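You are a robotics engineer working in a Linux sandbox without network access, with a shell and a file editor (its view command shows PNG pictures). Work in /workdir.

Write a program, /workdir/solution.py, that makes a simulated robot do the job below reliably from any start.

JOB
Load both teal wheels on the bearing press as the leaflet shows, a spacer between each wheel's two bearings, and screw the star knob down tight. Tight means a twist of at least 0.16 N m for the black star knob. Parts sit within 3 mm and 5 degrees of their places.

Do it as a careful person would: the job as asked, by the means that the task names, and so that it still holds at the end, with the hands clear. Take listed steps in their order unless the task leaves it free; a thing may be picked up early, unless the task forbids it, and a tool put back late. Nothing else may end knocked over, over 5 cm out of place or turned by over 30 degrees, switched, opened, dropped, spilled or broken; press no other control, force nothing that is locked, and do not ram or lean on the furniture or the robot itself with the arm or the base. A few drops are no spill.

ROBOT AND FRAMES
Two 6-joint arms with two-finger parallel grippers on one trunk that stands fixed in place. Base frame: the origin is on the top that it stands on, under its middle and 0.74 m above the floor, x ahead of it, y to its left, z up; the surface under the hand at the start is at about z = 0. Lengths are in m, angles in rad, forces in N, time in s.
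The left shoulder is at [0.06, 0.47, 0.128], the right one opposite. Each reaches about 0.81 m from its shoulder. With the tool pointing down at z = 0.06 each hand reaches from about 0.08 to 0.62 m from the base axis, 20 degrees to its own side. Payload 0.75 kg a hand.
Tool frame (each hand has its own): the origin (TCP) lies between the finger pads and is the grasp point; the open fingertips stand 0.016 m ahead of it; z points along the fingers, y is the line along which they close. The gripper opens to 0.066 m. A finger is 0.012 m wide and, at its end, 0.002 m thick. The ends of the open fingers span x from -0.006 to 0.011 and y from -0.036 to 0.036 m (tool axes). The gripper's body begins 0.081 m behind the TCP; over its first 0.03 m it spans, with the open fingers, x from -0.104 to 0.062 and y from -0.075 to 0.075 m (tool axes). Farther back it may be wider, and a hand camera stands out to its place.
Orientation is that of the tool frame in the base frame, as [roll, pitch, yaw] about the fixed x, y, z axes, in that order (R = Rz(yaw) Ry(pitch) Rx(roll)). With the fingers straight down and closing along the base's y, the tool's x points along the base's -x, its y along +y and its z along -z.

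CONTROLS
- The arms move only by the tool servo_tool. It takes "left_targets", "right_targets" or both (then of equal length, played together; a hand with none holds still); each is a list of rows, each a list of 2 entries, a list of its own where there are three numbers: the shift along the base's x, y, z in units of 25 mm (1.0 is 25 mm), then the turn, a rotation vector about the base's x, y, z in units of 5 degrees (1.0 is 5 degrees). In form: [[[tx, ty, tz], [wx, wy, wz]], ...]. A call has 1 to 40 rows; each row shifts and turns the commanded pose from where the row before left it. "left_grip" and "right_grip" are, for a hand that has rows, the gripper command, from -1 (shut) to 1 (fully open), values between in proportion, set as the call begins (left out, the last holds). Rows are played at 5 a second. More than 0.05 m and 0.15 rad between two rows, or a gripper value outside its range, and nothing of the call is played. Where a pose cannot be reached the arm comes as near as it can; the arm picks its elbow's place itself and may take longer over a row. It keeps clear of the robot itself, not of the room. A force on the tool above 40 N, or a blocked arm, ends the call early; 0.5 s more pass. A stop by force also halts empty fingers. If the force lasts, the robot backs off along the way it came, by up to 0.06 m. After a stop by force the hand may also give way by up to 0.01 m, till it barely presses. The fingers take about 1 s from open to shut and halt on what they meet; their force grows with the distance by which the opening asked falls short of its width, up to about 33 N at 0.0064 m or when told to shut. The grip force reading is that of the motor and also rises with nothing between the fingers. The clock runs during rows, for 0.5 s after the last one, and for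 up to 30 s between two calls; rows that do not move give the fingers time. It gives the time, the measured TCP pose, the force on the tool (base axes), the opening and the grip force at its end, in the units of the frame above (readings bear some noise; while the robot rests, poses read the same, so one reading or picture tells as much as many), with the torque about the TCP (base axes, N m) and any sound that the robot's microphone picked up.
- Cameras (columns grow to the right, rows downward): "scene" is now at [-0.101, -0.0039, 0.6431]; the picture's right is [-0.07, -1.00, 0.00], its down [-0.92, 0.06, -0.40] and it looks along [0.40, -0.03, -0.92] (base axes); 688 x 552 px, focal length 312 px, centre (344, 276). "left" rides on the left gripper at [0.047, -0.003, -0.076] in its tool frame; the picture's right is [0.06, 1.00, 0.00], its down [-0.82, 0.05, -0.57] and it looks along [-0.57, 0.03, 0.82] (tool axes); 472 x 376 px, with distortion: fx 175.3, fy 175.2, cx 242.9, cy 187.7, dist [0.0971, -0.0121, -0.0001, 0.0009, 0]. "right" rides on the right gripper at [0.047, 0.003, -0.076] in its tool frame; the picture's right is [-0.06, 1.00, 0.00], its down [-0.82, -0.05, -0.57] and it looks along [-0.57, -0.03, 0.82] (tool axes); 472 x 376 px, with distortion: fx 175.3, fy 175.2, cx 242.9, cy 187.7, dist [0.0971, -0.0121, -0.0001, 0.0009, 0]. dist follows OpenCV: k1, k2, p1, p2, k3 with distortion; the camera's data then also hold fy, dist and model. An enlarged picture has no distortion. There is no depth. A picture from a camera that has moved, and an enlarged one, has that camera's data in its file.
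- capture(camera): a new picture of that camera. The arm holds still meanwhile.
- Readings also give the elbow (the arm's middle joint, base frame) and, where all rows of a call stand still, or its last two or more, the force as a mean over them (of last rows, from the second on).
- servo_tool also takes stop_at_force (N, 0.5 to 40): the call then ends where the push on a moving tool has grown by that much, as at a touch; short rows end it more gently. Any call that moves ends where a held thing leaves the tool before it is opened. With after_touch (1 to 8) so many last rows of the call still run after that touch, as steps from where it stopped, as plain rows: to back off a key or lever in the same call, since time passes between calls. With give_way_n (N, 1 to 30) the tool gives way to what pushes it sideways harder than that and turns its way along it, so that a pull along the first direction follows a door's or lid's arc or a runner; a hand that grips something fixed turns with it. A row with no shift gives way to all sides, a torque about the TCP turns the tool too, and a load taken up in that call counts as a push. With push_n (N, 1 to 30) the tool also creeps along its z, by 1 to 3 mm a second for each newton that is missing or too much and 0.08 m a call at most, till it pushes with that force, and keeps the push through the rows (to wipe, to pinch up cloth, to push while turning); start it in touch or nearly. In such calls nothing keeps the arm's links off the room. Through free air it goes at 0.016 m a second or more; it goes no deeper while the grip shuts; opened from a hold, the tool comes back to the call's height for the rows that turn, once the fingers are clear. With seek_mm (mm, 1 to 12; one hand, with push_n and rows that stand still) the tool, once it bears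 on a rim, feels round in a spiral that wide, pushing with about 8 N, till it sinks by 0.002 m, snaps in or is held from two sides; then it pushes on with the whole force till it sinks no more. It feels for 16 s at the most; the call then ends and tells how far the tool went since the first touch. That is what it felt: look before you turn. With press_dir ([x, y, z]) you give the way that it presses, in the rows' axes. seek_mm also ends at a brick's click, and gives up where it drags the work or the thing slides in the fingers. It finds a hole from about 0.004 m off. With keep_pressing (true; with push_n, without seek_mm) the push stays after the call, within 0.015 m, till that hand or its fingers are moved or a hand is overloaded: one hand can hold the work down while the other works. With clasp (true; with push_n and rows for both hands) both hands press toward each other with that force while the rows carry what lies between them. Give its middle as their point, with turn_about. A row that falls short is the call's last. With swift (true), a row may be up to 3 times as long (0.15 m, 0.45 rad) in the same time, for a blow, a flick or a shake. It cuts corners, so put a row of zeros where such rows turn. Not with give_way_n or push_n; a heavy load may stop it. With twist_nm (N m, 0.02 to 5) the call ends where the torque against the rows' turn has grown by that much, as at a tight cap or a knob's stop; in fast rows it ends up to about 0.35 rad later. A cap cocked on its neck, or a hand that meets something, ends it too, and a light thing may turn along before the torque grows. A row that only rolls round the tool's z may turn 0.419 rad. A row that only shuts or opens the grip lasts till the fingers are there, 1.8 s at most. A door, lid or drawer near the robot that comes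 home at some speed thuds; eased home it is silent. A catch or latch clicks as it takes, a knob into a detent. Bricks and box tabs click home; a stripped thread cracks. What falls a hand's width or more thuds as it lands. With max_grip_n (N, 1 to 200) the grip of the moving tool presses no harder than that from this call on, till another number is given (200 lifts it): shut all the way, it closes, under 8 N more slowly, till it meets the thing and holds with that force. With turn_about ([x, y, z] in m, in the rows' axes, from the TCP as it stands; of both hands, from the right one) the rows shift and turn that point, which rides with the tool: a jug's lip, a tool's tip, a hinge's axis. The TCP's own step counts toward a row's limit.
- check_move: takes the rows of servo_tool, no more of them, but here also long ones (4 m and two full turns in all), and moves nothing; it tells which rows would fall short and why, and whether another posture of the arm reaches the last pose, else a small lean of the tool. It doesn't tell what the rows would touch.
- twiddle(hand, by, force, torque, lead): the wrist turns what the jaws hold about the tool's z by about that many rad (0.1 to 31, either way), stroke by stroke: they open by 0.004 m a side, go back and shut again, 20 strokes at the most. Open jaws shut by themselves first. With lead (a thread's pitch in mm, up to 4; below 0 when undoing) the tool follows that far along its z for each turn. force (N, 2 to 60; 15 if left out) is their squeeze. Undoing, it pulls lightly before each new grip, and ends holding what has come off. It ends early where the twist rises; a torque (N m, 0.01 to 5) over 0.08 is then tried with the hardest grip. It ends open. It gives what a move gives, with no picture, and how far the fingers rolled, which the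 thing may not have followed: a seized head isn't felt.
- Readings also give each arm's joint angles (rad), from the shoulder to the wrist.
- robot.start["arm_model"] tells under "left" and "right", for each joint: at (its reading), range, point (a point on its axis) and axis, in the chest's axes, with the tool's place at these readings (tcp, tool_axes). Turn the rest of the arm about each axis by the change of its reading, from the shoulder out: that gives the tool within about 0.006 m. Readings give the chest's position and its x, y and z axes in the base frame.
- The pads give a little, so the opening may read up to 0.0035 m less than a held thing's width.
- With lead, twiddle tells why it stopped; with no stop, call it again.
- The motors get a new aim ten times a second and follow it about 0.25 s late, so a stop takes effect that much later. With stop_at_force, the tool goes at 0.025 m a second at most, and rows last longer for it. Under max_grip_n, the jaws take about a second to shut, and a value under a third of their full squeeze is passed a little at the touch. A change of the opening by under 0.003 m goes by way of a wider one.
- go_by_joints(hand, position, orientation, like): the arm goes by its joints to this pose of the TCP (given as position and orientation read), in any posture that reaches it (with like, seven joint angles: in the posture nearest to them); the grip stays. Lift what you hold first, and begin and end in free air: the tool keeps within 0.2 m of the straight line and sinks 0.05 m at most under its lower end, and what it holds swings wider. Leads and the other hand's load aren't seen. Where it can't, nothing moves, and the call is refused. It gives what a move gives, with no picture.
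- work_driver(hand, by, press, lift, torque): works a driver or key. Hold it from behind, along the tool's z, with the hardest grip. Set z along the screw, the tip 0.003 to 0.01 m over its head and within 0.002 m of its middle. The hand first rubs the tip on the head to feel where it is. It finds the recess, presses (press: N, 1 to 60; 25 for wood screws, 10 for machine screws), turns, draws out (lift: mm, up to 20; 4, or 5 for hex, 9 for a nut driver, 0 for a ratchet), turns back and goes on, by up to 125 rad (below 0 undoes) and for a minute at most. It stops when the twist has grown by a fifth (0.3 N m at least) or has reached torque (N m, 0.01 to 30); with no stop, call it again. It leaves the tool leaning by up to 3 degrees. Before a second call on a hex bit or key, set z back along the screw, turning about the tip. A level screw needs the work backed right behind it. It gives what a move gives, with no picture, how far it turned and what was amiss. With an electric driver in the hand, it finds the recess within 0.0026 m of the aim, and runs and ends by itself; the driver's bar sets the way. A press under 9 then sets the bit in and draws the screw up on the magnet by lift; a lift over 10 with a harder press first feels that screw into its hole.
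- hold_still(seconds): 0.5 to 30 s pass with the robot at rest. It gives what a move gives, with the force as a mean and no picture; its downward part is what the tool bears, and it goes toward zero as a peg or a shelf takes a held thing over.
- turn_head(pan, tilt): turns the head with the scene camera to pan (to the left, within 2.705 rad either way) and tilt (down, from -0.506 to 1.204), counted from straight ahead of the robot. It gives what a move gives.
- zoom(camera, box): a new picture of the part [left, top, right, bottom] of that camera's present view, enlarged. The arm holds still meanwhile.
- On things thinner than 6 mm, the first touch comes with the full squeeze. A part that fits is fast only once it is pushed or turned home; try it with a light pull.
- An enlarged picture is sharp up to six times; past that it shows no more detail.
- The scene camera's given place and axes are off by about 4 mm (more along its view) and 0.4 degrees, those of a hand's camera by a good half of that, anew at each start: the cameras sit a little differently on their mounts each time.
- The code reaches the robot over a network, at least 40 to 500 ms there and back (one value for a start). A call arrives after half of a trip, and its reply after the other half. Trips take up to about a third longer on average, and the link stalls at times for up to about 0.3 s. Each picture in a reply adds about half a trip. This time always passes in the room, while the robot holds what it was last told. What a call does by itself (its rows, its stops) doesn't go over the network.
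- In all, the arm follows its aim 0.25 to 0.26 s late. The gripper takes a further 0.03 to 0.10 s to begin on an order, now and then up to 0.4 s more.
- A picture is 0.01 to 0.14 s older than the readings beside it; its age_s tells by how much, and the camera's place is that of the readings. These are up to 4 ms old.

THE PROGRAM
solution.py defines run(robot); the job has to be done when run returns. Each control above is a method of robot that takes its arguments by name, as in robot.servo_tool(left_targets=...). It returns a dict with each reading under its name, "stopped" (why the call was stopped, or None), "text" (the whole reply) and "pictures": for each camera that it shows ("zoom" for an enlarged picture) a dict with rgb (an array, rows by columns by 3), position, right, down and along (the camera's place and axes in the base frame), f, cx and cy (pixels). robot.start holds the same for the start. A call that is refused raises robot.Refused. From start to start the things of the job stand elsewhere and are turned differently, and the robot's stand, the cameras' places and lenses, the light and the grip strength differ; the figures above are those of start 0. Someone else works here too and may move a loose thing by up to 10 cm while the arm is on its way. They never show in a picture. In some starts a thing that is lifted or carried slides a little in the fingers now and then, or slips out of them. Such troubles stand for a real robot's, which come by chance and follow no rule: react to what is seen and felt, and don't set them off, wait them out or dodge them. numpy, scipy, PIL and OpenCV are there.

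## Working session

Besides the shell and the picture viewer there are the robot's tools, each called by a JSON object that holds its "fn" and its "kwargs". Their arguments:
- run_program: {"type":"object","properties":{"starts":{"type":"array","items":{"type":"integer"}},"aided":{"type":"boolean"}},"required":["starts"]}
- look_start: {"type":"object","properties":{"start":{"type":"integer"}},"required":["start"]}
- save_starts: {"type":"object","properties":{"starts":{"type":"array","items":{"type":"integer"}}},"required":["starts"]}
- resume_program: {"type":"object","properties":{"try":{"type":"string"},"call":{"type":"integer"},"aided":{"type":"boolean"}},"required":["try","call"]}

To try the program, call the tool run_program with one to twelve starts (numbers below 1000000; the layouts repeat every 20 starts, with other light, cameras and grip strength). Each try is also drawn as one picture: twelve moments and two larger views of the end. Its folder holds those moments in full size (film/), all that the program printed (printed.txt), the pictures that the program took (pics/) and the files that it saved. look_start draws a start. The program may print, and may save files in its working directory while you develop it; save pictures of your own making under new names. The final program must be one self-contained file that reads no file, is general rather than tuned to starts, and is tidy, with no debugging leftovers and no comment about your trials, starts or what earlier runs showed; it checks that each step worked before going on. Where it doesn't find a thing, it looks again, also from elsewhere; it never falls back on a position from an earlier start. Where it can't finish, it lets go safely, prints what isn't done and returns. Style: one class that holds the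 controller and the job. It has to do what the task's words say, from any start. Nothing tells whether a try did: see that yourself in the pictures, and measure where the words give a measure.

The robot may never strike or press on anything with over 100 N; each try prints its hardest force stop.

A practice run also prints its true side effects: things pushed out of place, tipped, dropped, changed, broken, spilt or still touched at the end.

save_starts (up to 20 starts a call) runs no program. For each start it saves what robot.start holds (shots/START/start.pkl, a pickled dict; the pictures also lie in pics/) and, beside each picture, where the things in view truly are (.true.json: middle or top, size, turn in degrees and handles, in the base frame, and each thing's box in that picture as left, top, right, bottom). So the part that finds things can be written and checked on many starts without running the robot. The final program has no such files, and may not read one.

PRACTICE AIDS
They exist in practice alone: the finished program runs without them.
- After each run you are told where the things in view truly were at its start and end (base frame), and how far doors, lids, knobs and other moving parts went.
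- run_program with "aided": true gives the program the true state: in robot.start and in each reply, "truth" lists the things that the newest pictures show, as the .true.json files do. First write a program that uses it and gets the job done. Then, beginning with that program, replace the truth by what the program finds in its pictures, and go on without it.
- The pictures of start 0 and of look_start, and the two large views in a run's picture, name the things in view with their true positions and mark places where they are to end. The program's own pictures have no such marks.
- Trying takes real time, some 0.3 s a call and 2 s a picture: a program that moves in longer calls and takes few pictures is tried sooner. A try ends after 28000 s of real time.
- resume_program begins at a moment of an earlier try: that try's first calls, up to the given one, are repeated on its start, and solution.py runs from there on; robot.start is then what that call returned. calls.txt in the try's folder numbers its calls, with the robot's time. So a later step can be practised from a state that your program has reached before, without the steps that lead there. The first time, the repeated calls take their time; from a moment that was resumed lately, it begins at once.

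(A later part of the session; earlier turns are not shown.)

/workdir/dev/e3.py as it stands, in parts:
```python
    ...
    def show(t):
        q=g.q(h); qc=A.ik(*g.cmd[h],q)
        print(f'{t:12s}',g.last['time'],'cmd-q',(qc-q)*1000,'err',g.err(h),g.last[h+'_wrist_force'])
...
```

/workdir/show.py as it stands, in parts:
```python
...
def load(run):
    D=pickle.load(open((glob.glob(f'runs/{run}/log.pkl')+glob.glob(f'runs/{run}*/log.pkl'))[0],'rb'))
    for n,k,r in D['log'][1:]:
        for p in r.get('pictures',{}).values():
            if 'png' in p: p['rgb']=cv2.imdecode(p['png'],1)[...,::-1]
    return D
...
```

```bash
cd /workdir && cat src/e_job.py
```

```text
    # ---------------------------------------------------------------- picking

    def choose(self, things, lean, hands):
        """The hand, the thing and the lean that make the best grasp; None if there is none."""
        choices = [(next(self.grasps(hand, thing, lean, self.obstacles(thing)), [np.inf])[0], hand, thing, lean)
                   for thing in things for hand in hands]
        cost, *choice = min(choices, key=lambda choice: choice[0], default=[np.inf])
        return choice if cost < np.inf else None

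    def reaches_rod(self, hand, lean):
        tip = self.press["place"] + ROD * UP
        beyond = 0.012 * unit(flat(tip - self.shoulder(hand)))
        return self.posture(hand, np.r_[(tip + beyond)[:2], TRAVEL], tool_axes(self.outward(hand, tip), lean)) is not None

    def offset(self, hand):
        """How far from its place on the map a hand sees the press."""
        return self.rod[hand]["tip"] - self.press["place"] - ROD * UP if hand in self.rod else np.zeros(3)

    def recognise(self, hand, view, kind, place, axes=np.eye(3)):
        """The loose part of a kind that a hand's picture shows at a place; None if there is none.
        One on its side is given as if it stood, with its x along its true axis, for a grasp across its middle."""
        place, axes, share = self.examine(view, kind, place, axes)
        offset, eye = self.offset(hand), view["eye"]
        middle = place - HEIGHT[kind] / 2 * axes[:, 2]
        if share < 0.5 or self.hides(self.press["place"] + offset, 0.01, eye, middle):
            return None
        floor = self.floor_at(middle - offset) + offset[2]
        if on_side(axes):
            middle = at_height(eye, middle, floor + RADIUS[kind])
            colour = self.colour_at(view, middle, 2)
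            if share < 0.62 or kind != "drift" and np.ptp(colour) > 0.35 * colour.max():
                return None
            return {"kind": kind, "place": middle + (DEPTH[kind] - GIRTH) * UP, "lying": True,
                    "axes": turn(UP * np.arctan2(axes[1, 2], axes[0, 2]))}
        if kind == "spacer":
            # It is too small to tell its distance well by its size, so what it stands on gives its height.
            on_peg = floor - offset[2] < PEG and place[2] - HEIGHT[kind] - offset[2] > PEG - 7 * MM
            place, axes = at_height(eye, place, (PEG + offset[2] if on_peg else floor) + HEIGHT[kind]), np.eye(3)
            self.say("  spacer on peg", on_peg, "size says %.1f" % ((middle[2] - HEIGHT[kind] / 2 - offset[2]) * 1000))
        return {"kind": kind, "place": place, "axes": axes}

    def hunt(self, kind):
        """Looks for a part from above with the hands' cameras, first where it was last had, and puts it on the map."""
        collar = self.press["place"]
        last = collar if self.left_at is None else self.left_at
        cells = plane(np.zeros(3), (0.13, 0.27, 0.41), np.arange(-0.42, 0.43, 0.14)).reshape(-1, 3)
        spots = [flat(last), flat(collar), *sorted(cells, key=lambda cell: np.linalg.norm(cell - last))]
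        self.tag = "hunt"  # say
        for spot, floor in zip(spots, [BOARD[2], self.floor_at(collar)] + [BOARD[2]] * len(cells)):
            guess = {"kind": kind, "place": spot + (floor + HEIGHT[kind]) * UP, "axes": np.eye(3)}
            hand = min(HANDS, key=lambda hand: np.linalg.norm(spot - self.shoulder(hand)))
            self.take_over(hand)
            tool = self.lookdown(hand, spot)
            if tool is None:
                continue
            view = self.look(hand, guess["place"], 0.1)
            for place, _ in self.clues(view, kind, guess["place"], 0.08)[:6]:
                if not self.on_bench(place) or any(
                        other["kind"] not in ("peg", "wheel" if kind != "wheel" else "")
                        and np.linalg.norm(flat(place - other["place"] - self.offset(hand))) < RADIUS[other["kind"]] + 0.005
                        for other in self.things):
                    continue
                thing = self.recognise(hand, self.look(hand, place, 0.015 + RADIUS[kind]), kind, place)
                if thing:
                    self.say("FOUND", thing)
                    self.things = [other for other in self.things if other["kind"] != "peg"
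                                   or np.linalg.norm(flat(thing["place"] - other["place"])) > RADIUS[kind]] + [thing]
                    return True
        return False

    def lookdown(self, hand, spot):
        """Brings a hand's camera high over a spot; returns None if the arm can't get there."""
        for side in (0, 1, -1, 2, -2):
            azimuth = self.outward(hand, spot) + 0.9 * side
            place, tool = flat(spot - 0.05 * heading(azimuth)) + (TRAVEL + 0.01) * UP, tool_axes(azimuth, LEAN)
            joints = self.posture(hand, place, tool)
            wide = gripper_points(0.066)
            if (joints is not None and not self.crowding(place + wide[:, :3] @ tool.T, wide[:, 3], self.obstacles())
                    and self.allowed(hand, [joints])):
                self.travel(hand, place, tool, gap=0.066)
                return tool
        return None

    def take_over(self, hand):
        """Gets the other hand out of the way, and this one ready to work over the kit."""
        self.park(HANDS[hand == "left"])
        self.rise(hand)
        self.level[hand] = self.kit_level[hand]

    def candidates(self, kind):
        """The parts to choose from: the one that was dropped or set down, else all of the kind."""
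        if self.missing(kind) and (self.left_at is not None or not any(thing["kind"] == kind for thing in self.things)):
            if not self.hunt(kind):
                raise RuntimeError(f"a {kind} is nowhere to be seen")
        things = [thing for thing in self.things if thing["kind"] == kind]
        if self.left_at is None:
            return things
        return [min(things, key=lambda thing: np.linalg.norm(flat(thing["place"] - self.left_at)))]

    def held_lean(self):
        """The lean of the tool at which the held part would stand upright."""
        axis = self.hold[1][:, 2]
        return np.arctan2(axis[0], -axis[2])

    def fetch(self, kind):
        """Gets a part upright into a hand that reaches the rod. One that lay on its side, is in the wrong
        hand or keeps failing is stood on the board and taken anew."""
        lean = 0 if kind == "knob" else LEAN
        able = [hand for hand in self.rod if self.reaches_rod(hand, lean)]
        if not able:
            raise RuntimeError("no hand reaches the rod")
        failing = self.troubles % 3 == 2
        for _ in range(3):
            if not self.hand:
                things = self.candidates(kind)
                choice = not failing and self.choose(things, lean, able) or self.choose(things, LEAN, HANDS)
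                if not choice:
                    raise RuntimeError(f"no {kind} is in reach")
                self.pick(*choice)
            if self.hand in able and abs(self.held_lean() - lean) < 12 * DEG and not failing:
                return
            self.set_down(kind, able[0], lean)
            failing = False
        raise RuntimeError(f"the {kind} doesn't come to sit well in the fingers")

    def sight_part(self, hand, thing, tool):
        """Looks at a part from above; returns it as the hand sees it."""
        kind, guess = thing["kind"], thing["place"]
        self.travel(hand, self.lookout(thing, tool), tool, 4 * MM, gap=0.066)
        view = self.look(hand, guess, 0.035 + RADIUS[kind])
        hits = []
        for top in (guess[2], *(np.array([0, BOARD[2], PEG]) + HEIGHT[kind])):
            around = at_height(np.array(self.scene["position"]), guess, top)
            hits += [(score / (1 + (np.linalg.norm(place - around) / 0.025) ** 2), place)
                     for place, score in self.clues(view, kind, around, 0.03)]
        places = [place for _, place in sorted(hits, key=lambda hit: -hit[0])[:4]] + [guess]
        seen = next(filter(None, (self.recognise(hand, view, kind, place, thing["axes"]) for place in places)), None)
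        if not seen:
            self.phantoms.append(guess)
            raise RuntimeError(f"the {kind} isn't where it was")
        place, axes = seen["place"], seen["axes"]
        slant = angle(axes[:, 2], UP)
        if kind in ("bearing", "wheel") and slant < 5 * DEG and "lying" not in seen:
            righting, tcp = turn_onto(axes[:, 2], UP), view["tool"][0]
            self.level[hand] = self.kit_level[hand] = righting @ self.level[hand]
            place, axes, view = tcp + righting @ (place - tcp), np.eye(3), self.view_of(hand, view["picture"])
        elif slant < {"wheel": 0, "knob": 9}.get(kind, 16) * DEG:  # nothing on the bench is low enough for less
            axes = stood_up(axes)
        if kind == "wheel":
            axes = turn_onto(UP, axes[:, 2]) @ turn(UP * self.spoke_azimuth(view, place))
        return dict(seen, place=place, axes=axes)

    def locate(self, view, kind, guess, axes, **options):
        """The pose of a part that is known to be near a guess."""
        starts = [guess] + [place for place, _ in self.search(view, "hole" if kind == "knob" else kind, guess, 0.008)[:1]]
        place, axes, share = max((self.fit(view, kind, start, axes, reach=25, **options) for start in starts),
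                                 key=lambda found: found[2])
        if share < 0.35:
            raise RuntimeError(f"the {kind} doesn't show where it should be")
        return at_height(view["eye"], place, guess[2]) if kind == "spacer" else place, axes

    def pick(self, hand, thing, lean):
        """Takes a part up and sees how it sits in the fingers."""
        kind = thing["kind"]
        self.say("---", kind, hand, thing["place"] * 1000, "tilt", thing["axes"][:2, 2] / DEG)
        self.tag = "pick%d" % self.loaded  # say
        self.take_over(hand)
        try:
            seen, (azimuth, axes) = thing, self.plan_grasp(hand, thing, lean, self.obstacles(thing))
            for _ in range(3):
                seen = self.sight_part(hand, seen, axes)
                azimuth, axes = self.plan_grasp(hand, seen, lean, self.obstacles(thing, seen["place"] - thing["place"]), azimuth)
                if np.linalg.norm(turn_of(axes @ self.pose(hand)[1].T)) < 0.6:
                    break
            else:
                raise RuntimeError(f"the looks at the {kind} don't agree")
        except RuntimeError:
            self.tried.append((hand, thing["place"], self.outward(hand, thing["place"])))
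            raise
        self.tried.append((hand, thing["place"], azimuth))
        self.say("  az %.0f" % (azimuth / DEG), "lying" in seen)
        point = self.straddle(hand, seen, axes, self.grasp_point(kind, lean))
        self.grip(hand, 0)
        if not self.holds(hand, kind):
            self.grip(hand, min(self.gap(hand) + 0.012, 0.066))
            raise RuntimeError(f"the fingers didn't close on the {kind}")
        self.hand, self.hold, self.left_at = hand, (point, self.pose(hand)[1].T @ seen["axes"]), None
        if "lying" in seen:
            across = tool_axes(0, lean - 90 * DEG).T
            self.hold = point - (DEPTH[kind] - GIRTH) * self.hold[1][:, 2] + HEIGHT[kind] / 2 * across[:, 2], across
        thing["kind"] = "peg"
        if not self.glide(hand, 0.05 * UP, 0.04):
            raise RuntimeError(f"the {kind} didn't come up")
        if "lying" not in seen:
            self.sight_held(kind)
        self.say("held", (self.hold[0] - self.grasp_point(kind, lean)) * 1000, (tool_axes(0, lean) @ self.hold[1])[:2, 2] / DEG, "%.1f" % (self.gap(hand) * 1000))

    def straddle(self, hand, thing, axes, point):
        """Lowers the open fingers beside a part, for its top to come to a point of the tool; returns where it came."""
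        kind, place, axis = thing["kind"], thing["place"], thing["axes"][:, 2]
        hover = (DEPTH[kind] + 0.015) * axis
        self.move(hand, place - axes @ point + hover, axes, 1 * MM, WIDTH[kind] + (0.008 if kind == "wheel" else 0.012))
        for _ in range(3):
            if "lying" not in thing:
                view = self.look(hand, place, 0.8 * RADIUS[kind] + 0.01)
                place = self.locate(view, kind, place, thing["axes"], tilt=1, twist=3)[0]
            way = place - self.pose(hand)[1] @ point - self.pose(hand)[0]
            if np.linalg.norm(np.cross(way, axis)) < 1 * MM + 2 * MM * np.linalg.norm(flat(axis)):
                break
            self.move(hand, self.pose(hand)[0] + way + hover, axes, 0.7 * MM)
        goal = place - self.pose(hand)[1] @ point
        self.glide(hand, ((goal - self.pose(hand)[0]) @ axis) * axis, 0.02, touch=8)
        if (self.pose(hand)[0] - goal) @ axis > 3.5 * MM:
            self.glide(hand, ((goal - self.aimed_pose(hand)[0]) @ axis - 1 * MM) * axis, 0.01)
        self.say("  down", (self.pose(hand)[0] - goal) * 1000)
        if (self.pose(hand)[0] - goal) @ axis > 3.5 * MM:
            raise RuntimeError(f"the fingers didn't get down beside the {kind}")
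        return point + axes.T @ UP * (goal - self.pose(hand)[0])[2]

    def holds(self, hand, kind):
        return -4 * MM < self.gap(hand) - WIDTH[kind] < 3 * MM

    def sight_held(self, kind):
        """Looks how the part sits in the fingers; returns its place and the picture."""
        tcp, tool = self.pose(self.hand)
        view = self.look(self.hand, tcp + tool @ self.hold[0], 0.75 * RADIUS[kind] + 0.008)
        tcp, tool = view["tool"]
        place, axes = self.locate(view, kind, tcp + tool @ self.hold[0], tool @ self.hold[1],
                                  tilt=0.5 if kind in ("spacer", "bearing") else 4, twist=5)
        self.hold = tool.T @ (place - tcp), tool.T @ axes
        return place, view

    def set_down(self, kind, receiver, next_lean):
        """Stands the held part on a free spot of the board, from which the receiving hand can take it.
        One that was taken up on its side is turned far enough to settle on its end."""
        hand, prisms = self.hand, self.obstacles()
        lean = np.clip(self.held_lean(), -33 * DEG, LEAN)
        self.take_over(hand)
        self.tag = "set"  # say
        middle = self.board + [-0.05, 0.3 * self.shoulder(receiver)[1], 0]
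        spots = plane(self.board, np.arange(-0.135, 0.1, 0.025), np.arange(-0.35, 0.36, 0.025)).reshape(-1, 3)
        free = [{"kind": kind, "place": spot + HEIGHT[kind] * UP, "axes": np.eye(3)}
                for spot in sorted(spots, key=lambda spot: np.linalg.norm(spot - middle))
                if not self.crowding(spot[None], RADIUS[kind] + 0.02, prisms[prisms[:, 2] > BOARD[2]])]
        thing = min(free[:80:2], key=lambda thing: sum(next(self.grasps(who, thing, how, prisms), [np.inf])[0]
                                                       for who, how in ((hand, lean), (receiver, next_lean))))
        axes = self.plan_grasp(hand, thing, lean, prisms)[1]
        self.say("SET DOWN", thing["place"] * 1000, "lean %.0f" % (lean / DEG))
        self.travel(hand, thing["place"] + self.offset(hand) * UP - axes @ self.hold[0] + 0.018 * UP, axes, 3 * MM)
        self.glide(hand, -0.024 * UP, 0.01, touch=8)
        thing["axes"] = stood_up(self.pose(hand)[1] @ self.hold[1])
        self.grip(hand, WIDTH[kind] + 0.012)
        self.hand, self.left_at = None, thing["place"]
        self.things.append(thing)
        self.rise(hand)

    # ---------------------------------------------------------------- the rod

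    def sidestep(self):
        """By how much to change the side from which the rod is looked at, after a failure."""
        return (0, 0.35, -0.35)[self.troubles % 3]

    def sight_rod(self, hand):
        """Learns from two sides where the bare rod stands for this hand, and how the hand truly leans there."""
        tip = self.press["place"] + ROD * UP
        azimuth = self.outward(hand, tip) + self.sidestep()
        axes, sights = tool_axes(azimuth, LEAN), []
        for side in (-1, 1):
            self.travel(hand, tip + 0.055 * UP + 0.045 * side * heading(azimuth), axes, 3 * MM, gap=0.066)
            if side < 0 and not self.calibrate_camera(hand):
                print(f"The {hand} fingertips didn't show well; going on with the camera's given place.")
            view = self.look(hand, tip - 0.03 * UP, 0.05)
            rods = []
            for guess, _ in self.search(view, "collar", tip - ROD * UP, 0.04)[:3]:
                collar, _, share = self.fit(view, "collar", guess, np.eye(3), loose=(10, 10, 10), tilt=1)
                seen, clarity = self.find_tip(view, collar + ROD * UP, 0.018)
                rods += [(share + clarity, collar, seen)] * bool(share > 0.5 and clarity > 0.3)
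            if not rods:
                raise RuntimeError("the rod isn't to be seen")
            _, collar, seen = max(rods, key=lambda rod: rod[0])
            tcp = view["tool"][0]
            sights.append((tcp, view["eye"] - tcp, collar - tcp, seen - tcp))
        righting = np.eye(3)
        for _ in range(3):
            collar, tip = (crossing([(sight[0] + righting @ sight[1], sight[0] + righting @ sight[end]) for sight in sights])
                           for end in (2, 3))
            righting = turn_onto(unit(tip - collar), UP) @ righting
        if abs(np.linalg.norm(tip - collar) - ROD) > 8 * MM:
            raise RuntimeError("the two looks at the rod don't agree")
        self.level[hand] = self.kit_level[hand] = righting @ self.level[hand]
        # Pressing on the tip bends the arm outward, so the aim lies a little inward.
        self.rod[hand] = {"tip": tip, "level": self.level[hand], "aim": -0.7 * MM * unit(flat(tip - self.shoulder(hand)))}
        self.say(hand, "rod", tip * 1000, turn_of(self.level[hand]) / DEG)

    def sight_tip(self, hand):
        """Finds the rod's tip near where this hand last saw it."""
        tip = self.rod[hand]["tip"]
        for span, least in ((0.011, 0.3), (0.025, 0.4)):
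            seen, clarity = self.find_tip(self.look(hand, tip, span + 0.009), tip, span)
            if clarity > least:
                return seen
        raise RuntimeError("the rod's tip isn't where it was")

    def centre_over_rod(self, kind, azimuth, lean):
        """Brings the held part's bore just over the rod's tip."""
        hand, rod = self.hand, self.rod[self.hand]
        self.level[hand] = rod["level"]
        axes = tool_axes(azimuth, lean)
        aside = (0.032 if kind == "wheel" else RADIUS[kind] + 0.016) * heading(azimuth)
        self.travel(hand, rod["tip"] - axes @ self.hold[0] + (HEIGHT[kind] + 0.022) * UP - aside, axes, 2 * MM)
        tip = self.sight_tip(hand)
        over = (HEIGHT[kind] + 0.008) * UP + rod["aim"]
        place = tip + over - axes @ self.hold[0]
        for _ in range(4):
            self.move(hand, place, axes, 0.7 * MM)
            part, view = self.sight_held(kind)
            if kind in BORE:
                tip = self.tip_through_bore(kind, part, view, tip, 2.5 * MM)
            place = tip + over - view["tool"][1] @ self.hold[0]
            if np.linalg.norm(flat(tip + over - part)) < 0.8 * MM:
                break
        rod["tip"] = tip

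    def tip_through_bore(self, kind, part, view, guess, span):
        """The rod's tip as it shows through the held part's bore; the guess where it doesn't show."""
        if kind == "wheel":
            view = self.look(self.hand, part, 0.015)
        seen, clarity = self.find_tip(view, guess, span, (kind, part))
        return seen if clarity > 0.3 else guess

    def height(self, aimed=False):
        """How high the held part's top is over the collar, or would be if nothing were in its way."""
        tcp, tool = self.aimed_pose(self.hand) if aimed else self.pose(self.hand)
        return (tcp + tool @ self.hold[0] - self.rod[self.hand]["tip"])[2] + ROD

    def jiggle(self, hand):
        """Presses down lightly and circles a little, to free a part that has caught on an edge."""
        place, axes = self.aimed_pose(hand)
        circle = [2 * MM * heading(a) for a in np.arange(8) * np.pi / 4]
        self.follow(hand, [place - 5 * MM * UP + aside for aside in [0] + circle + [0]], axes)

    def thread(self, kind):
        """Leads the held part down the rod and lets go of it just over its place."""
        hand, rod = self.hand, self.rod[self.hand]
        touching = ROD + HEIGHT[kind]
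        self.tag = "put%d" % self.loaded  # say
        for _ in range(4):
            self.centre_over_rod(kind, self.outward(hand, rod["tip"]) + self.sidestep(), LEAN)
            self.glide(hand, (touching - 0.013 - self.height(aimed=True)) * UP, 0.012)
            self.say("entered %.1f" % ((touching - self.height()) * 1000), "aim", rod["aim"][:2] * 1000)
            if self.height() < touching - 5 * MM:
                break
            part, view = self.sight_held(kind)
            under = part - HEIGHT[kind] * UP
            miss = flat(self.tip_through_bore(kind, part, view, under, 3.5 * MM) - under)
            rod["aim"] = 0.8 * rod["aim"] + 0.4 * miss
        else:
            raise RuntimeError(f"the {kind} didn't go on the rod")
        into_pocket = kind == "bearing" and ORDER[self.loaded - 1] == "wheel"
        release = HOME[self.loaded] + (0.009 if into_pocket or not self.loaded else 0 if kind == "wheel" else 0.003)
        for attempt in range(3):
            if attempt:
                self.jiggle(hand)
            way = release - self.height(aimed=True)
            if way < -1 * MM:
                self.glide(hand, way * UP, 0.025, touch=10)
            if self.height() < release + 3.5 * MM:
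                break
        self.say("release at %.1f" % ((self.height() - HOME[self.loaded]) * 1000), attempt)
        self.grip(hand, WIDTH[kind] + 0.008)

    def height_on_rod(self, kind):
        """How far over its home the last part put on the rod lies; None if it doesn't show there."""
        hand, rod = self.hand, self.rod[self.hand]
        self.level[hand] = rod["level"]
        azimuth = self.outward(hand, rod["tip"]) + self.sidestep()
        self.travel(hand, rod["tip"] + 0.04 * UP - 0.06 * heading(azimuth), tool_axes(azimuth, LEAN), 3 * MM, gap=0.066)
        tip = self.sight_tip(hand)
        home = tip + (HOME[self.loaded] - ROD) * UP
        view = self.look(hand, (home + tip) / 2, 0.8 * RADIUS[kind] + 0.02)
        fits = [self.fit(view, kind, home + rise * UP, np.eye(3), reach=10, loose=(2, 2, 6), tilt=2)
                for rise in np.arange(0, tip[2] - home[2] + HEIGHT[kind], 0.006)]
        place, _, share = max(fits, key=lambda found: found[2])
        on_axis = crossing([(view["eye"], place), (tip, home)])
        self.say("on rod", kind, (place - home) * 1000, "%.2f" % share, "ray %.1f" % ((on_axis - home)[2] * 1000))
        proud = ((on_axis if kind == "spacer" else (on_axis + place) / 2) - home)[2]
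        return proud if share > 0.4 and np.linalg.norm(flat(on_axis - tip)) < 2 * MM and proud > -6 * MM else None

    def tamp(self, kind, proud):
        """Presses the last part down with a fingertip on either side of the rod."""
        hand, tip = self.hand, self.rod[self.hand]["tip"]
        axes = tool_axes(self.outward(hand, tip), LEAN)
        self.move(hand, tip + 0.012 * UP - axes @ FINGERTIP, axes, 0.7 * MM, max(WIDTH[kind] / 2 + BORE[kind] - 1 * MM, 0.011))
        for depth in (proud + 3 * MM, -2 * MM, -2 * MM):
            way = tip[2] + HOME[self.loaded] - ROD + depth - (self.aimed_pose(hand)[0] + axes @ FINGERTIP)[2]
            if way < -1 * MM:
                self.glide(hand, way * UP, 0.02, touch=12)
            if depth < 0:
                self.jiggle(hand)
        self.rise(hand)

    def seat(self, kind):
        """Checks the last part on the rod and presses it home if it stands proud; returns whether it is on the rod."""
        self.tag = "check%d" % self.loaded  # say
        for tamps_left in (2, 1, 0):
            proud = self.height_on_rod(kind)
            if proud is None or proud < 3 * MM or not tamps_left:
                return proud is not None
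            self.tamp(kind, proud)
```

```bash
cd /workdir && cat src/f_work.py src/z_run.py dev/devtail.py dev/x8.py dev/x12.py; cat p.sh mk.py res.py; ls
```

```text
    # ---------------------------------------------------------------- the knob

    def wound_back(self, hand):
        """The azimuth at the rod from which the wrist has the most room to roll clockwise."""
        out = self.rod[hand]["tip"] - self.shoulder(hand)
        return np.arctan2(out[1], out[0]) - 0.5

    def wind(self, hand, by, **options):
        """Rolls the wrist clockwise while the hand sinks with the thread; returns whether it ran through."""
        place, axes = self.aimed_pose(hand)
        end = self.posture(hand, place - PITCH * by / (2 * np.pi) * UP, axes, self.aim[hand])
        return self.play(hand, *self.sweep(hand, self.aim[hand], end + [0, 0, 0, 0, 0, by * self.sense(hand)]), **options)

    def start_knob(self):
        """Sets the held knob on the cone of the rod's tip, turns it into the thread and lets go."""
        hand, rod = self.hand, self.rod[self.hand]
        azimuth = self.wound_back(hand)
        self.tag = "knob"  # say
        for ahead in (0.7, -1.3, 2.7, 0.7):
            rod["aim"] = ahead * MM * heading(azimuth) - 0.7 * MM * unit(flat(rod["tip"] - self.shoulder(hand)))
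            self.centre_over_rod("knob", azimuth, 0)
            self.glide(hand, (ROD + HEIGHT["knob"] - 0.006 - self.height(aimed=True)) * UP, 0.012)
            touched = self.pose(hand)[0]
            self.call("servo_tool", **{hand + "_targets": [[[0, 0, 0], [0, 0, 0]]] * 5}, push_n=6, seek_mm=4)
            self.aim[hand] = self.joints(hand)
            went = self.pose(hand)[0] - touched
            self.say("seek", went * 1000, "sunk %.1f" % ((ROD + HEIGHT["knob"] - self.height()) * 1000), "found at", tool_axes(azimuth, 0).T @ (self.pose(hand)[0] + self.pose(hand)[1] @ self.hold[0] - rod["tip"]) * 1000)
            if self.holds(hand, "knob") and (went[2] < -2 * MM or np.linalg.norm(flat(went)) < 1.5 * MM):
                break
        else:
            raise RuntimeError("the knob didn't find the rod")
        try:
            self.wind(hand, 5 * LOBE, twist_nm=TIGHT)
        finally:
            self.grip(hand, 0.066)

    def sight_knob(self):
        """The pose of the knob on the rod and whether it is home; None if it doesn't sit there."""
        hand, rod = self.hand, self.rod[self.hand]
        self.level[hand] = rod["level"]
        top, axes = rod["tip"] + 0.01 * UP, tool_axes(self.wound_back(hand) - abs(self.sidestep()), 0)
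        self.rise(hand)
        self.play(hand, *self.sweep(hand, self.aim[hand], np.r_[self.aim[hand][:5], self.reach_for(hand, top, axes)[5]]))
        self.travel(hand, top + 0.04 * UP, axes, 2 * MM, gap=0.066)
        view = self.look(hand, top, 0.035)
        place, axes, share = self.examine(view, "knob", top)
        self.say("knob on rod", (place - rod["tip"]) * 1000, "%.2f" % share)
        if share < 0.4 or np.linalg.norm(place - top) > 0.015 or angle(axes[:, 2], UP) > 12 * DEG:
            return None
        # Seen from aside, the rod's bright end shows in the hole only once the knob is down.
        end, face = self.colour_at(view, place - (HOME[-1] - ROD) * UP, 1.5), self.colour_at(view, place, 9)
        self.say("  end/face", end.mean(), face.mean())
        return place, axes, end.mean() > 1.4 * face.mean()

    def screw(self, top, axes):
        """Turns the knob at this pose, stroke by stroke, till it is tight."""
        hand = self.hand
        first = self.wound_back(hand)
        valley = np.arctan2(axes[1, 0], axes[0, 0])  # with the camera towards a lobe, the fingers lie in valleys
        place, free = top + self.grasp_point("knob", 0), []
        try:
            for _ in range(16):
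                tool = tool_axes(first - (first - valley) % LOBE, 0)
                self.move(hand, np.r_[place[:2], self.pose(hand)[0][2]], tool, gap=0.066)
                self.move(hand, place, tool, 1.5 * MM)
                self.grip(hand, 0)
                if not self.holds(hand, "knob"):
                    raise RuntimeError("the knob isn't between the fingers")
                start = self.joints(hand)[5]
                if self.wind(hand, 4 * LOBE, twist_nm=TIGHT):
                    free.append(self.twist(hand))
                else:
                    while self.aim[hand][5] * self.sense(hand) < 2.95 and self.wind(hand, 0.03):
                        self.say("  twist", self.twist(hand), "%.3f" % self.joints(hand)[5], "free", free)
                        if self.twist(hand) - np.median(free or 0) > 1.6 * TIGHT:
                            return
                turned = (self.joints(hand)[5] - start) * self.sense(hand)
                self.say("stroke", "%.2f" % turned, (self.pose(hand)[0] - place) * 1000, self.state[hand + "_wrist_force"], self.twist(hand), "%.1f" % (self.gap(hand) * 1000))
                place, valley = place - PITCH * turned / (2 * np.pi) * UP, valley - turned
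                self.grip(hand, 0.066)
            raise RuntimeError("the knob doesn't get tight")
        finally:
            self.grip(hand, 0.066)

    def twist(self, hand):
        """The torque with which the hand turns clockwise, seen from above."""
        return self.state[hand + "_torque"][2]

    def fasten(self):
        """Screws the knob down tight and checks that it has come home; returns whether it is on the rod."""
        knob = self.sight_knob()
        if knob:
            self.screw(*knob[:2])
            knob = self.sight_knob()
            if not (knob and knob[2]):
                raise RuntimeError("the knob is tight, but doesn't show at its place")
        return knob is not None

    # ---------------------------------------------------------------- the job

    def review(self):
        """Surveys the bench anew, and follows the press if it has been moved."""
        before = self.press
        self.tag = "survey"  # say
        self.survey()
        self.say("survey", self.press["place"] * 1000, " ".join("%s%s" % (t["kind"][:2], (t["place"][:2] * 1000).astype(int)) for t in self.things if t["kind"] != "peg"))
        if before and np.linalg.norm(self.press["place"] - before["place"]) > 0.008:
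            for rod in self.rod.values():
                rod["tip"] = rod["tip"] + self.press["place"] - before["place"]
        for hand in HANDS:
            if not self.loaded and hand not in self.rod and self.reaches_rod(hand, LEAN):
                self.tag = "rod"  # say
                self.take_over(hand)
                self.sight_rod(hand)

    def finish(self, kind):
        """Sees to it that the part just let go of is home; returns whether it is on the rod at all."""
        return self.hand in self.rod and (self.fasten() if kind == "knob" else self.seat(kind))

    def load(self, kind):
        """Takes the job on from where it stands till the next part is home."""
        if self.hand and not self.holds(self.hand, kind):
            if self.finish(kind):
                return
            self.hand = None
        self.fetch(kind)
        if kind == "knob":
            self.start_knob()
        else:
            self.thread(kind)
        if not self.finish(kind):
            raise RuntimeError(f"the {kind} isn't on the rod")

    def attempt(self, action, *arguments):
        """Runs an action; tells what went wrong, if anything, and returns whether it went through."""
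        try:
            action(*arguments)
            return True
        except (RuntimeError, ValueError, self.robot.Refused) as trouble:
            print(f"Step {self.loaded + 1}: {trouble}.")
            self.say("TROUBLE", trouble)
            return False

    def let_go(self):
        """Puts down what is still held, and takes the hands clear."""
        if self.hand and self.holds(self.hand, ORDER[self.loaded]):
            self.attempt(self.set_down, ORDER[self.loaded], self.hand, LEAN)
        for hand in HANDS:
            self.attempt(self.park, hand)

    def work(self):
        while self.loaded < len(ORDER) and self.troubles < 9:
            mapped = (self.loaded and not self.troubles) or self.attempt(self.review)
            if mapped and self.attempt(self.load, ORDER[self.loaded]):
                self.loaded += 1
                self.hand, self.left_at, self.tried, self.phantoms, self.troubles = None, None, [], [], 0
            else:
                self.troubles += 1
                if self.hand and self.left_at is None and not self.holds(self.hand, ORDER[self.loaded]):
                    self.left_at = self.pose(self.hand)[0]
        self.let_go()
        if self.loaded < len(ORDER):
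            print("Not done: " + ", ".join(ORDER[self.loaded:]) + " still to be put on, and the knob to be tightened.")
        else:
            print("Both wheels are loaded and the knob is tight.")


def run(robot):
    WheelPress(robot).work()

import pickle, traceback
np.set_printoptions(precision=2, suppress=True, linewidth=200)
class Dev(WheelPress):
    def __init__(s,robot):
        s.log=[('start',{},robot.start)]; s.fits=[]; s.tag=None; s.truth={}
        if 'RESUME' in globals():
            import base64,zlib
            start,snap,scene=pickle.loads(zlib.decompress(base64.b64decode(RESUME))); now=robot.start
            for p in list(start['pictures'].values())+[scene]: p['rgb']=np.zeros(p['shape'],np.uint8)
            robot.start=start; s.log=[('start',{},start)]; WheelPress.__init__(s,robot); s.state=now; s.scene=scene
            s.aim={h:s.joints(h) for h in HANDS}
            if snap: s.__dict__.update(pickle.loads(snap))
        else: WheelPress.__init__(s,robot)
    def call(s,name,**k):
        r=WheelPress.call(s,name,**k); r['tag']=s.tag; r['aim']=dict(s.aim); r['snap']=s.snap()
        if 'pictures' in r:
            for p in r['pictures'].values(): p['n']=len(s.log)
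        s.log.append((name,k,r))
        if r.get('stopped'): print('  [%d] STOP'%(len(s.log)-1),name,r['stopped'][:70])
        return r
    def fit(s,view,shape,place,axes,reach=12,**k):
        k["reach"]=reach
        o=WheelPress.fit(s,view,shape,place,axes,**k)
        s.fits.append(dict(n=view['picture'].get('n',0),view={a:b for a,b in view.items() if a not in('image','picture')},shape=shape,guess=(place,axes),k=k,out=o,tag=s.tag))
        return o
    def find_tip(s,view,guess,span,hole=None):
        o=WheelPress.find_tip(s,view,guess,span,hole)
        s.fits.append(dict(n=view['picture'].get('n',0),view={a:b for a,b in view.items() if a not in('image','picture')},shape=arc(3.1,0,ANY,16),guess=(guess,span,hole),k='tip',out=(o[0],np.eye(3),o[1]+.2),tag=s.tag))
        s.say('  tip',(o[0]-guess)[:2]*1000,'%.2f'%o[1],*(['off part',(o[0]-hole[1])*1000] if hole else []))
        return o
    def examine(s,view,kind,place,*a):
        n=len(s.fits); o=WheelPress.examine(s,view,kind,place,*a); del s.fits[n:-1]
        if view['tool'] is not None: s.say('  examine',kind,o[0]*1000,'tilt',o[1][:2,2]/DEG,'%.2f'%o[2])
        return o
    def snap(s): return pickle.dumps({k:v for k,v in s.__dict__.items() if k not in('robot','state','log','fits','tag','truth','scene','start')})
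    def say(s,*a): print('[%d %.0fs]'%(len(s.log)-1,s.state['time']),*a)
    def true(s,word): return [np.array(t['centre'][:2]+[t['foot_top_z'][1]]) for t in s.robot.start['truth'] if word in t['name']]
    def save(s):
        for n,k,r in s.log[1:]:
            for p in r.get('pictures',{}).values():
                if 'rgb' in p: p['png']=cv2.imencode('.png',p.pop('rgb')[...,::-1])[1]
        pickle.dump(dict(log=s.log,fits=s.fits,end=s.snap()),open('log.pkl','wb'))
def run(robot):
    g=Dev(robot)
    try: experiment(g)
    except Exception: print("FAIL"," <- ".join(f.name for f in traceback.extract_tb(__import__("sys").exc_info()[2])[::-1]),traceback.format_exc().splitlines()[-1])
    g.save()
    print(' \n'*1200)
def experiment(g):
    g.work(); g.say('END',g.loaded)
P_DROP=0.6
def experiment(g):
    rng=np.random.default_rng(int(g.state['left_position'][0]*1e4)+SEED)
    plan={i:int(rng.choice([1,2,2,3,3,3,4,5,6])) for i in range(11) if rng.random()<P_DROP}
    st={'n':None}
    play,fetch=Dev.play,Dev.fetch
    def f(s,kind):
        fetch(s,kind); st['n']=plan.pop(s.loaded,None)
    def p(s,hand,path,heights=(),gap=None,**o):
        if st['n'] is not None and hand==s.hand:
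            st['n']-=1
            if st['n']<=0:
                st['n']=None
                k=len(path)//3
                if k: play(s,hand,path[:k],heights[:k])
                play(s,hand,path[k:k+3],heights[k:k+3],0.066); s.grip(hand,0)
                s.say('DROP',ORDER[s.loaded],s.pose(hand)[0]*1000)
                return False
        return play(s,hand,path,heights,gap,**o)
    Dev.play,Dev.fetch=p,f
    g.work(); g.say('END',g.loaded)
SEED=0
#!/bin/bash
# p.sh run [grep pattern]
for d in runs/$1*; do echo "== $d"; grep -v '^ *$' $d/printed.txt | grep -E "${2:-.}"; done
"""mk.py cols width run:call[r] ..."""
exec(open('/workdir/show.py').read().split('if __name__')[0])
C={}; ims=[]
for a in sys.argv[3:]:
    run,ns=a.split(':')
    if run not in C: C[run]=load(run)
    for n in ns.split(','): ims.append(tile(C[run],max(i for i,l in enumerate(C[run]['log']) if i<=int(n.rstrip('r')) and l[2].get('pictures')),int(sys.argv[2]),not n.endswith('r')))
sheet(ims,int(sys.argv[1]))
import sys,pickle,glob,base64,zlib,os,copy
run,call,x=sys.argv[1],int(sys.argv[2]),sys.argv[3]
D=pickle.load(open(glob.glob(f'runs/{run}*/log.pkl')[0],'rb')); L=D['log']
start=copy.deepcopy(L[0][2]); start.pop('truth',None)
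for p in start['pictures'].values(): p['shape']=p.pop('rgb').shape
# the snapshot taken with the following call holds the aim after this one
snap=L[min(call+1,len(L)-1)][2].get('snap') if call+1<len(L) else D.get('end')
blob=base64.b64encode(zlib.compress(pickle.dumps((start,snap,dict(start['pictures']['scene']))))).decode()
os.system(f'./build.sh {x}'); open('solution.py','a').write(f'\nRESUME={blob!r}\n')
__pycache__
build.sh
dev
looks.pkl
m.png
m1.png
mk.py
mont.py
p.sh
pics
plot.py
res.py
runs
shots
show.py
solution.py
src
src_old
start0
t1.py
t10.py
t11.py
t12.py
t13.py
t14.py
t15.py
t16.py
t17.py
t18.py
t19.py
t2.py
t20.py
t21.py
t3.py
t4.py
t5.py
t6.py
t7.py
t8.py
t9.py
t_pnp.py
t_truth.py
```

```bash
cd /workdir && ls runs | tail -8 && ./p.sh 033_start2 | sed -n 1,200p | tail -70 && cat show.py t20.py t21.py
```

```text
032_start0
032_start1
032_start7
032_start8
033_start1
033_start14
033_start17
033_start2
[21 43s]   tip [ 1.4 -1.5] 0.73
[21 43s]   tip [  7.2 -16.5] 0.06
[21 43s] left rod [319.73  42.46 128.59] [-1.2  -1.14 -0.  ]
[26 54s]   tip [0.6 1. ] 0.66
[26 54s]   tip [-17.9  -8. ] 0.64
[30 61s]   tip [-0.1  0.4] 0.64
[30 61s]   tip [-8.5 16. ] 0.11
[30 61s] right rod [316.72  35.26 130.22] [ 0.53 -0.26  0.  ]
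[30 61s] --- bearing left [258.6 222.6  29. ] tilt [0. 0.]
[35 78s]   examine bearing [260.04 227.52  29.34] tilt [-0.17 -0.05] 1.00
[36 78s]   az -23 False
[45 94s]   down [ 0.44 -1.13  0.1 ]
[48 98s] held [ 0.61  0.02 -0.15] [-0.19  0.25] 20.8
[52 104s]   tip [0.5 1.1] 0.69
[57 113s]   tip [-0.3 -0.8] 0.39 off part [ -0.49  -0.86 -14.69]
[59 116s]   tip [0.  0.3] 0.49 off part [  0.21  -0.68 -14.3 ]
[60 118s] entered 11.9 aim [-0.36  0.6 ]
[61 122s] release at 10.5 0
[66 129s]   tip [0.9 0.8] 0.72
[67 129s] on rod bearing [-0.07  0.21 -0.09] 0.81 ray -0.7
[67 129s] --- spacer left [259.  282.5  32. ] tilt [0. 0.]
[71 139s]   examine spacer [258.67 287.47  33.4 ] tilt [-0.8   3.03] 0.61
[71 139s]   spacer on peg True size says 23.8
[72 139s]   az -15 False
[75 144s]   down [-0.45  0.62  0.23]
[78 148s] held [1.58 0.04 1.03] [-0.11  0.18] 11.6
[82 155s]   tip [0.2 0.4] 0.71
[87 164s]   tip [0.2 0.3] 0.21 off part [ -0.46  -1.35 -18.19]
[92 173s]   tip [-0.2 -0.6] 0.34 off part [ -0.08  -1.01 -17.49]
[93 176s] entered 10.2 aim [-0.36  0.6 ]
[94 179s] release at 4.4 0
[99 187s]   tip [0.9 1.2] 0.72
[100 187s] on rod spacer [-1.3   1.43  5.47] 0.65 ray -1.4
[100 187s] --- wheel left [382. 242.  52.] tilt [0. 0.]
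[107 205s]   examine wheel [380.72 242.27  53.08] tilt [1.15 0.41] 0.98
[112 212s]   examine wheel [382.43 239.82  56.18] tilt [-0.65  0.35] 0.97
[113 212s]   az 270 False
[118 221s]   down [-0.12 -0.87  1.41]
[121 225s] held [-1.45  0.3   0.86] [-0.51 -0.4 ] 31.1
[129 247s] DROP wheel [283.8  63.2 185. ]
Step 3: the arm was stopped on its way.
[129 247s] TROUBLE the arm was stopped on its way
[137 250s] survey [314.62  38.71  42.5 ] wh[ 378 -178] dr[ 276 -360] dr[159 267] be[258 162] be[255 -97] be[ 255 -157] sp[ 253 -216] kn[ 329 -287]
[140 263s]   tip [0.6 1.6] 0.76
[141 263s] on rod wheel [-0.85 -2.24 46.44] 0.07 ray 45.6
Step 3: a wheel is nowhere to be seen.
[237 415s] TROUBLE a wheel is nowhere to be seen
[247 423s] survey [314.66  38.61  42.5 ] wh[ 378 -178] dr[ 276 -360] dr[159 267] be[258 162] be[255 -97] be[ 255 -157] sp[ 253 -216] kn[ 329 -287]
Step 3: a wheel is nowhere to be seen.
[343 584s] TROUBLE a wheel is nowhere to be seen
[353 593s] survey [314.7   38.51  42.5 ] wh[ 378 -178] dr[ 276 -360] dr[159 267] be[255 -97] be[258 162] be[ 255 -157] sp[ 253 -216] kn[ 329 -287]
Step 3: a wheel is nowhere to be seen.
[449 754s] TROUBLE a wheel is nowhere to be seen
[459 762s] survey [314.69  38.65  42.5 ] wh[ 378 -178] dr[ 276 -360] dr[159 267] be[258 162] be[255 -97] be[ 255 -157] sp[ 253 -216] kn[ 329 -287]
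Step 3: a wheel is nowhere to be seen.
[555 924s] TROUBLE a wheel is nowhere to be seen
[565 933s] survey [314.69  38.65  42.5 ] wh[ 378 -178] dr[ 276 -360] dr[159 267] be[258 162] be[255 -97] be[ 255 -157] sp[ 253 -216] kn[ 329 -287]
Step 3: a wheel is nowhere to be seen.
[661 1095s] TROUBLE a wheel is nowhere to be seen
[671 1103s] survey [314.7   38.51  42.5 ] wh[ 378 -178] dr[ 276 -360] dr[159 267] be[255 -97] be[258 162] be[ 255 -157] sp[ 253 -216] kn[ 329 -287]
Step 3: a wheel is nowhere to be seen.
[767 1264s] TROUBLE a wheel is nowhere to be seen
[777 1273s] survey [314.66  38.61  42.5 ] wh[ 378 -178] dr[ 276 -360] dr[159 267] be[258 162] be[255 -97] be[ 255 -157] sp[ 253 -216] kn[ 329 -287]
Step 3: a wheel is nowhere to be seen.
[873 1435s] TROUBLE a wheel is nowhere to be seen
[883 1443s] survey [314.63  38.58  42.5 ] wh[ 378 -178] dr[ 276 -360] dr[159 267] be[255 -97] be[258 162] be[ 255 -157] sp[ 253 -216] kn[ 329 -287]
Step 3: a wheel is nowhere to be seen.
[979 1604s] TROUBLE a wheel is nowhere to be seen
Not done: wheel, bearing, drift, bearing, spacer, wheel, bearing, drift, knob still to be put on, and the knob to be tightened.
[982 1612s] END 2
"""show.py run cols width sel...   sel: tag or call number or a-b"""
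import sys
src=''.join(open(f).read() for f in sorted(__import__('glob').glob('src/[a-y]_*.py'))); exec(src)
import pickle,glob
def load(run):
    D=pickle.load(open((glob.glob(f'runs/{run}/log.pkl')+glob.glob(f'runs/{run}*/log.pkl'))[0],'rb'))
    for n,k,r in D['log'][1:]:
        for p in r.get('pictures',{}).values():
            if 'png' in p: p['rgb']=cv2.imdecode(p['png'],1)[...,::-1]
    return D
def pic(D,n): return list(D['log'][n][2]['pictures'].values())[0]
def view(D,f): return dict(f['view'],picture=pic(D,f['n']),image=pic(D,f['n'])['rgb'].astype(np.float32)/255)
def dots(im,v,shape,p,A,col,sc):
    E=WheelPress.outline(shape,A.T@(v['eye']-p)) if isinstance(shape,str) else shape
    for q in project(v,p+E[:,:3]@A.T): cv2.circle(im,tuple(np.round(((q+.5)*sc-.5)*16).astype(int)),14,col,-1,cv2.LINE_AA,4)
def tile(D,n,w,over=True,fits=None):
    im=np.ascontiguousarray(pic(D,n)['rgb'][...,::-1]); sc=w/im.shape[1]; im=cv2.resize(im,(w,int(w*.8)),interpolation=cv2.INTER_CUBIC if sc>1 else cv2.INTER_AREA); txt=''
    for f in (D['fits'] if fits is None else fits):
        if f['n']==n and over:
            dots(im,f['view'],f['shape'],f['out'][0],f['out'][1],(0,255,0) if f['out'][2]>.5 else (255,0,255),sc); txt+=' %.2f'%f['out'][2]
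    cv2.putText(im,f"{n} {D['log'][n][2].get('tag')}{txt[-25:]}",(3,13),0,.45,(0,255,255),1,cv2.LINE_AA); return im
def sheet(ims,cols,out='m.png'):
    ims=ims+[np.zeros_like(ims[0])]*(-len(ims)%cols); cv2.imwrite(out,np.vstack([np.hstack(ims[i:i+cols]) for i in range(0,len(ims),cols)]))
def select(D,sel):
    N=[i for i,(n,k,r) in enumerate(D['log']) if i and r.get('pictures')]; out=[]
    for s in sel:
        if s[0].isdigit(): a=s.split('-'); out+=[i for i in N if int(a[0])<=i<=int(a[-1])]
        else: out+=[i for i in N if s in str(D['log'][i][2].get('tag'))]
    return out
if __name__=='__main__':
    D=load(sys.argv[1]); sel=sys.argv[4:]; over='raw' not in sel
    sheet([tile(D,n,int(sys.argv[3]),over) for n in select(D,[s for s in sel if s!='raw'])],int(sys.argv[2]))
# build data set of hand looks: (view, kind, place guess, true tilt)
exec(open('/workdir/show.py').read().split('if __name__')[0])
import json,os
g=WheelPress.__new__(WheelPress); S=[]
NAMES={'drift':'drift','knob':'knob','bearing':'sealed','spacer':'spacer','wheel':'stunt wheel'}
for d in sorted(glob.glob('runs/0[1-9]*')):
    run=d[5:]
    if not os.path.exists(d+'/log.pkl') or int(run[:3])<15: continue
    try: D=load(run)
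    except Exception as e: print(run,'x'); continue
    lay=int(run.split('start')[1].split('_')[0])%20
    T=json.load(open(f'shots/{lay}/pics/000_scene.true.json'))
    if not isinstance(T,list): T=T['things']
    seen=set()
    for f in D['fits']:
        if isinstance(f['shape'],str) and f['view'].get('tool') is not None and f['shape'] in('drift','knob') and isinstance(f['k'],dict) and f['k'].get('tilt',0)>=10 and f['n'] not in seen:
            seen.add(f['n']); p=f['out'][0]
            c=[t for t in T if NAMES[f['shape']] in t['name'] and np.linalg.norm((np.array(t['centre'])-p)[:2])<.025 and abs(t['centre'][2]-p[2])<.03]
            if not c: continue
            v=view(D,f); v['image']=pic(D,f['n'])['rgb']; v.pop('picture')
            S.append(dict(id=f'{run}:{f["n"]}',view=v,kind=f['shape'],place=p,tilt=c[0]['tilt'],true=c[0]['centre']))
    for i,(n,k,r) in enumerate(D['log']):
        if 'true' in r:
            g.__dict__.update(pickle.loads(r['snap'])); v=g.view_of(k['camera'],pic(D,i)); v['image']=pic(D,i)['rgb']; v.pop('picture'); t=r['true']
            kind=[a for a,b in NAMES.items() if b in t['name']][0]
            S.append(dict(id=f'{run}:{i}',view=v,kind=kind,place=np.array(t['centre'])+HEIGHT[kind]/2*UP,tilt=t['tilt'],true=t['centre'],drop=True))
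pickle.dump(S,open('looks.pkl','wb'))
from collections import Counter
print(Counter((s['kind'],s['tilt']) for s in S))
"""t21.py kinds [all]"""
exec(open('/workdir/show.py').read().split('if __name__')[0])
import time
np.set_printoptions(precision=1,suppress=True,linewidth=200)
g=WheelPress.__new__(WheelPress); S=pickle.load(open('looks.pkl','rb')); ims=[]; bad=0;n=0; sh=[]
rng=np.random.default_rng(0); T=0
for s in S:
    if s['kind'] not in sys.argv[1]: continue
    v=dict(s['view'],image=s['view']['image'].astype(np.float32)/255); kind=s['kind']
    t=time.time(); guess=s['place']+rng.normal(0,.002,3)
    hits=g.clues(v,kind,guess,.014); p=hits[0][0] if hits else guess
    o=g.examine(v,kind,p); T+=time.time()-t
    tilt=angle(o[1][:,2],UP)/DEG; true=s['tilt']%180; n+=1
    wrong=abs(tilt-true)>8 or o[2]<.55; bad+=wrong; sh.append(o[2])
    if wrong or 'all' in sys.argv or ('drop' in sys.argv and s.get('drop')):
        print(s['id'],kind,'true',true,'got %.0f'%tilt,'%.2f'%o[2],'hit %.2f'%(hits[0][1] if hits else 0),(o[0]-o[1][:,2]*HEIGHT[kind]/2-s['true'])*1000,'WRONG'*int(wrong))
        c=project(v,o[0]); r=1.7*RADIUS[kind]*v['f']/np.linalg.norm(v['eye']-o[0]); sc=110/r
        im=cv2.warpAffine(s['view']['image'][...,::-1],np.array([[sc,0,110-sc*c[0]],[0,sc,110-sc*c[1]]]),(220,220),flags=cv2.INTER_CUBIC)
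        for q in project(v,o[0]+g.outline(kind,o[1].T@(v['eye']-o[0]))[:,:3]@o[1].T): cv2.circle(im,tuple(np.round(((q-c)*sc+110)*16).astype(int)),12,(255,0,255) if wrong else (0,255,0),-1,cv2.LINE_AA,4)
        cv2.putText(im,s['id'].replace('start','')+' %d/%.0f'%(true,tilt),(2,12),0,.42,(0,255,255),1,cv2.LINE_AA); ims.append(im)
print(bad,'of',n,'share %.2f min %.2f'%(np.mean(sh),min(sh)),'%.1fs each'%(T/n))
if ims: sheet(ims,min(8,len(ims)))
```

```bash
cd /workdir && python3 - <<'E'
exec(open('/workdir/show.py').read().split('if __name__')[0])
D=load('033_start2')
print([(i,D['log'][i][0],D['log'][i][1].get('camera'),D['log'][i][2].get('tag')) for i in range(128,165) if D['log'][i][2].get('pictures')])
E
python3 mk.py 4 400 033_start2:132r,135r,141r,144r,147r,150r,153r,156r; ls runs/033_start2
```

```text
[(131, 'capture', 'scene', 'survey'), (132, 'zoom', 'scene', 'survey'), (133, 'zoom', 'scene', 'survey'), (134, 'zoom', 'scene', 'survey'), (135, 'zoom', 'scene', 'survey'), (136, 'zoom', 'scene', 'survey'), (137, 'zoom', 'scene', 'survey'), (140, 'zoom', 'left', 'check2'), (141, 'zoom', 'left', 'check2'), (144, 'zoom', 'left', 'hunt'), (147, 'zoom', 'left', 'hunt'), (151, 'zoom', 'right', 'hunt'), (155, 'zoom', 'left', 'hunt'), (159, 'zoom', 'right', 'hunt'), (163, 'zoom', 'left', 'hunt')]
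calls.txt
film
film.png
log.pkl
pics
printed.txt
solution.py
```

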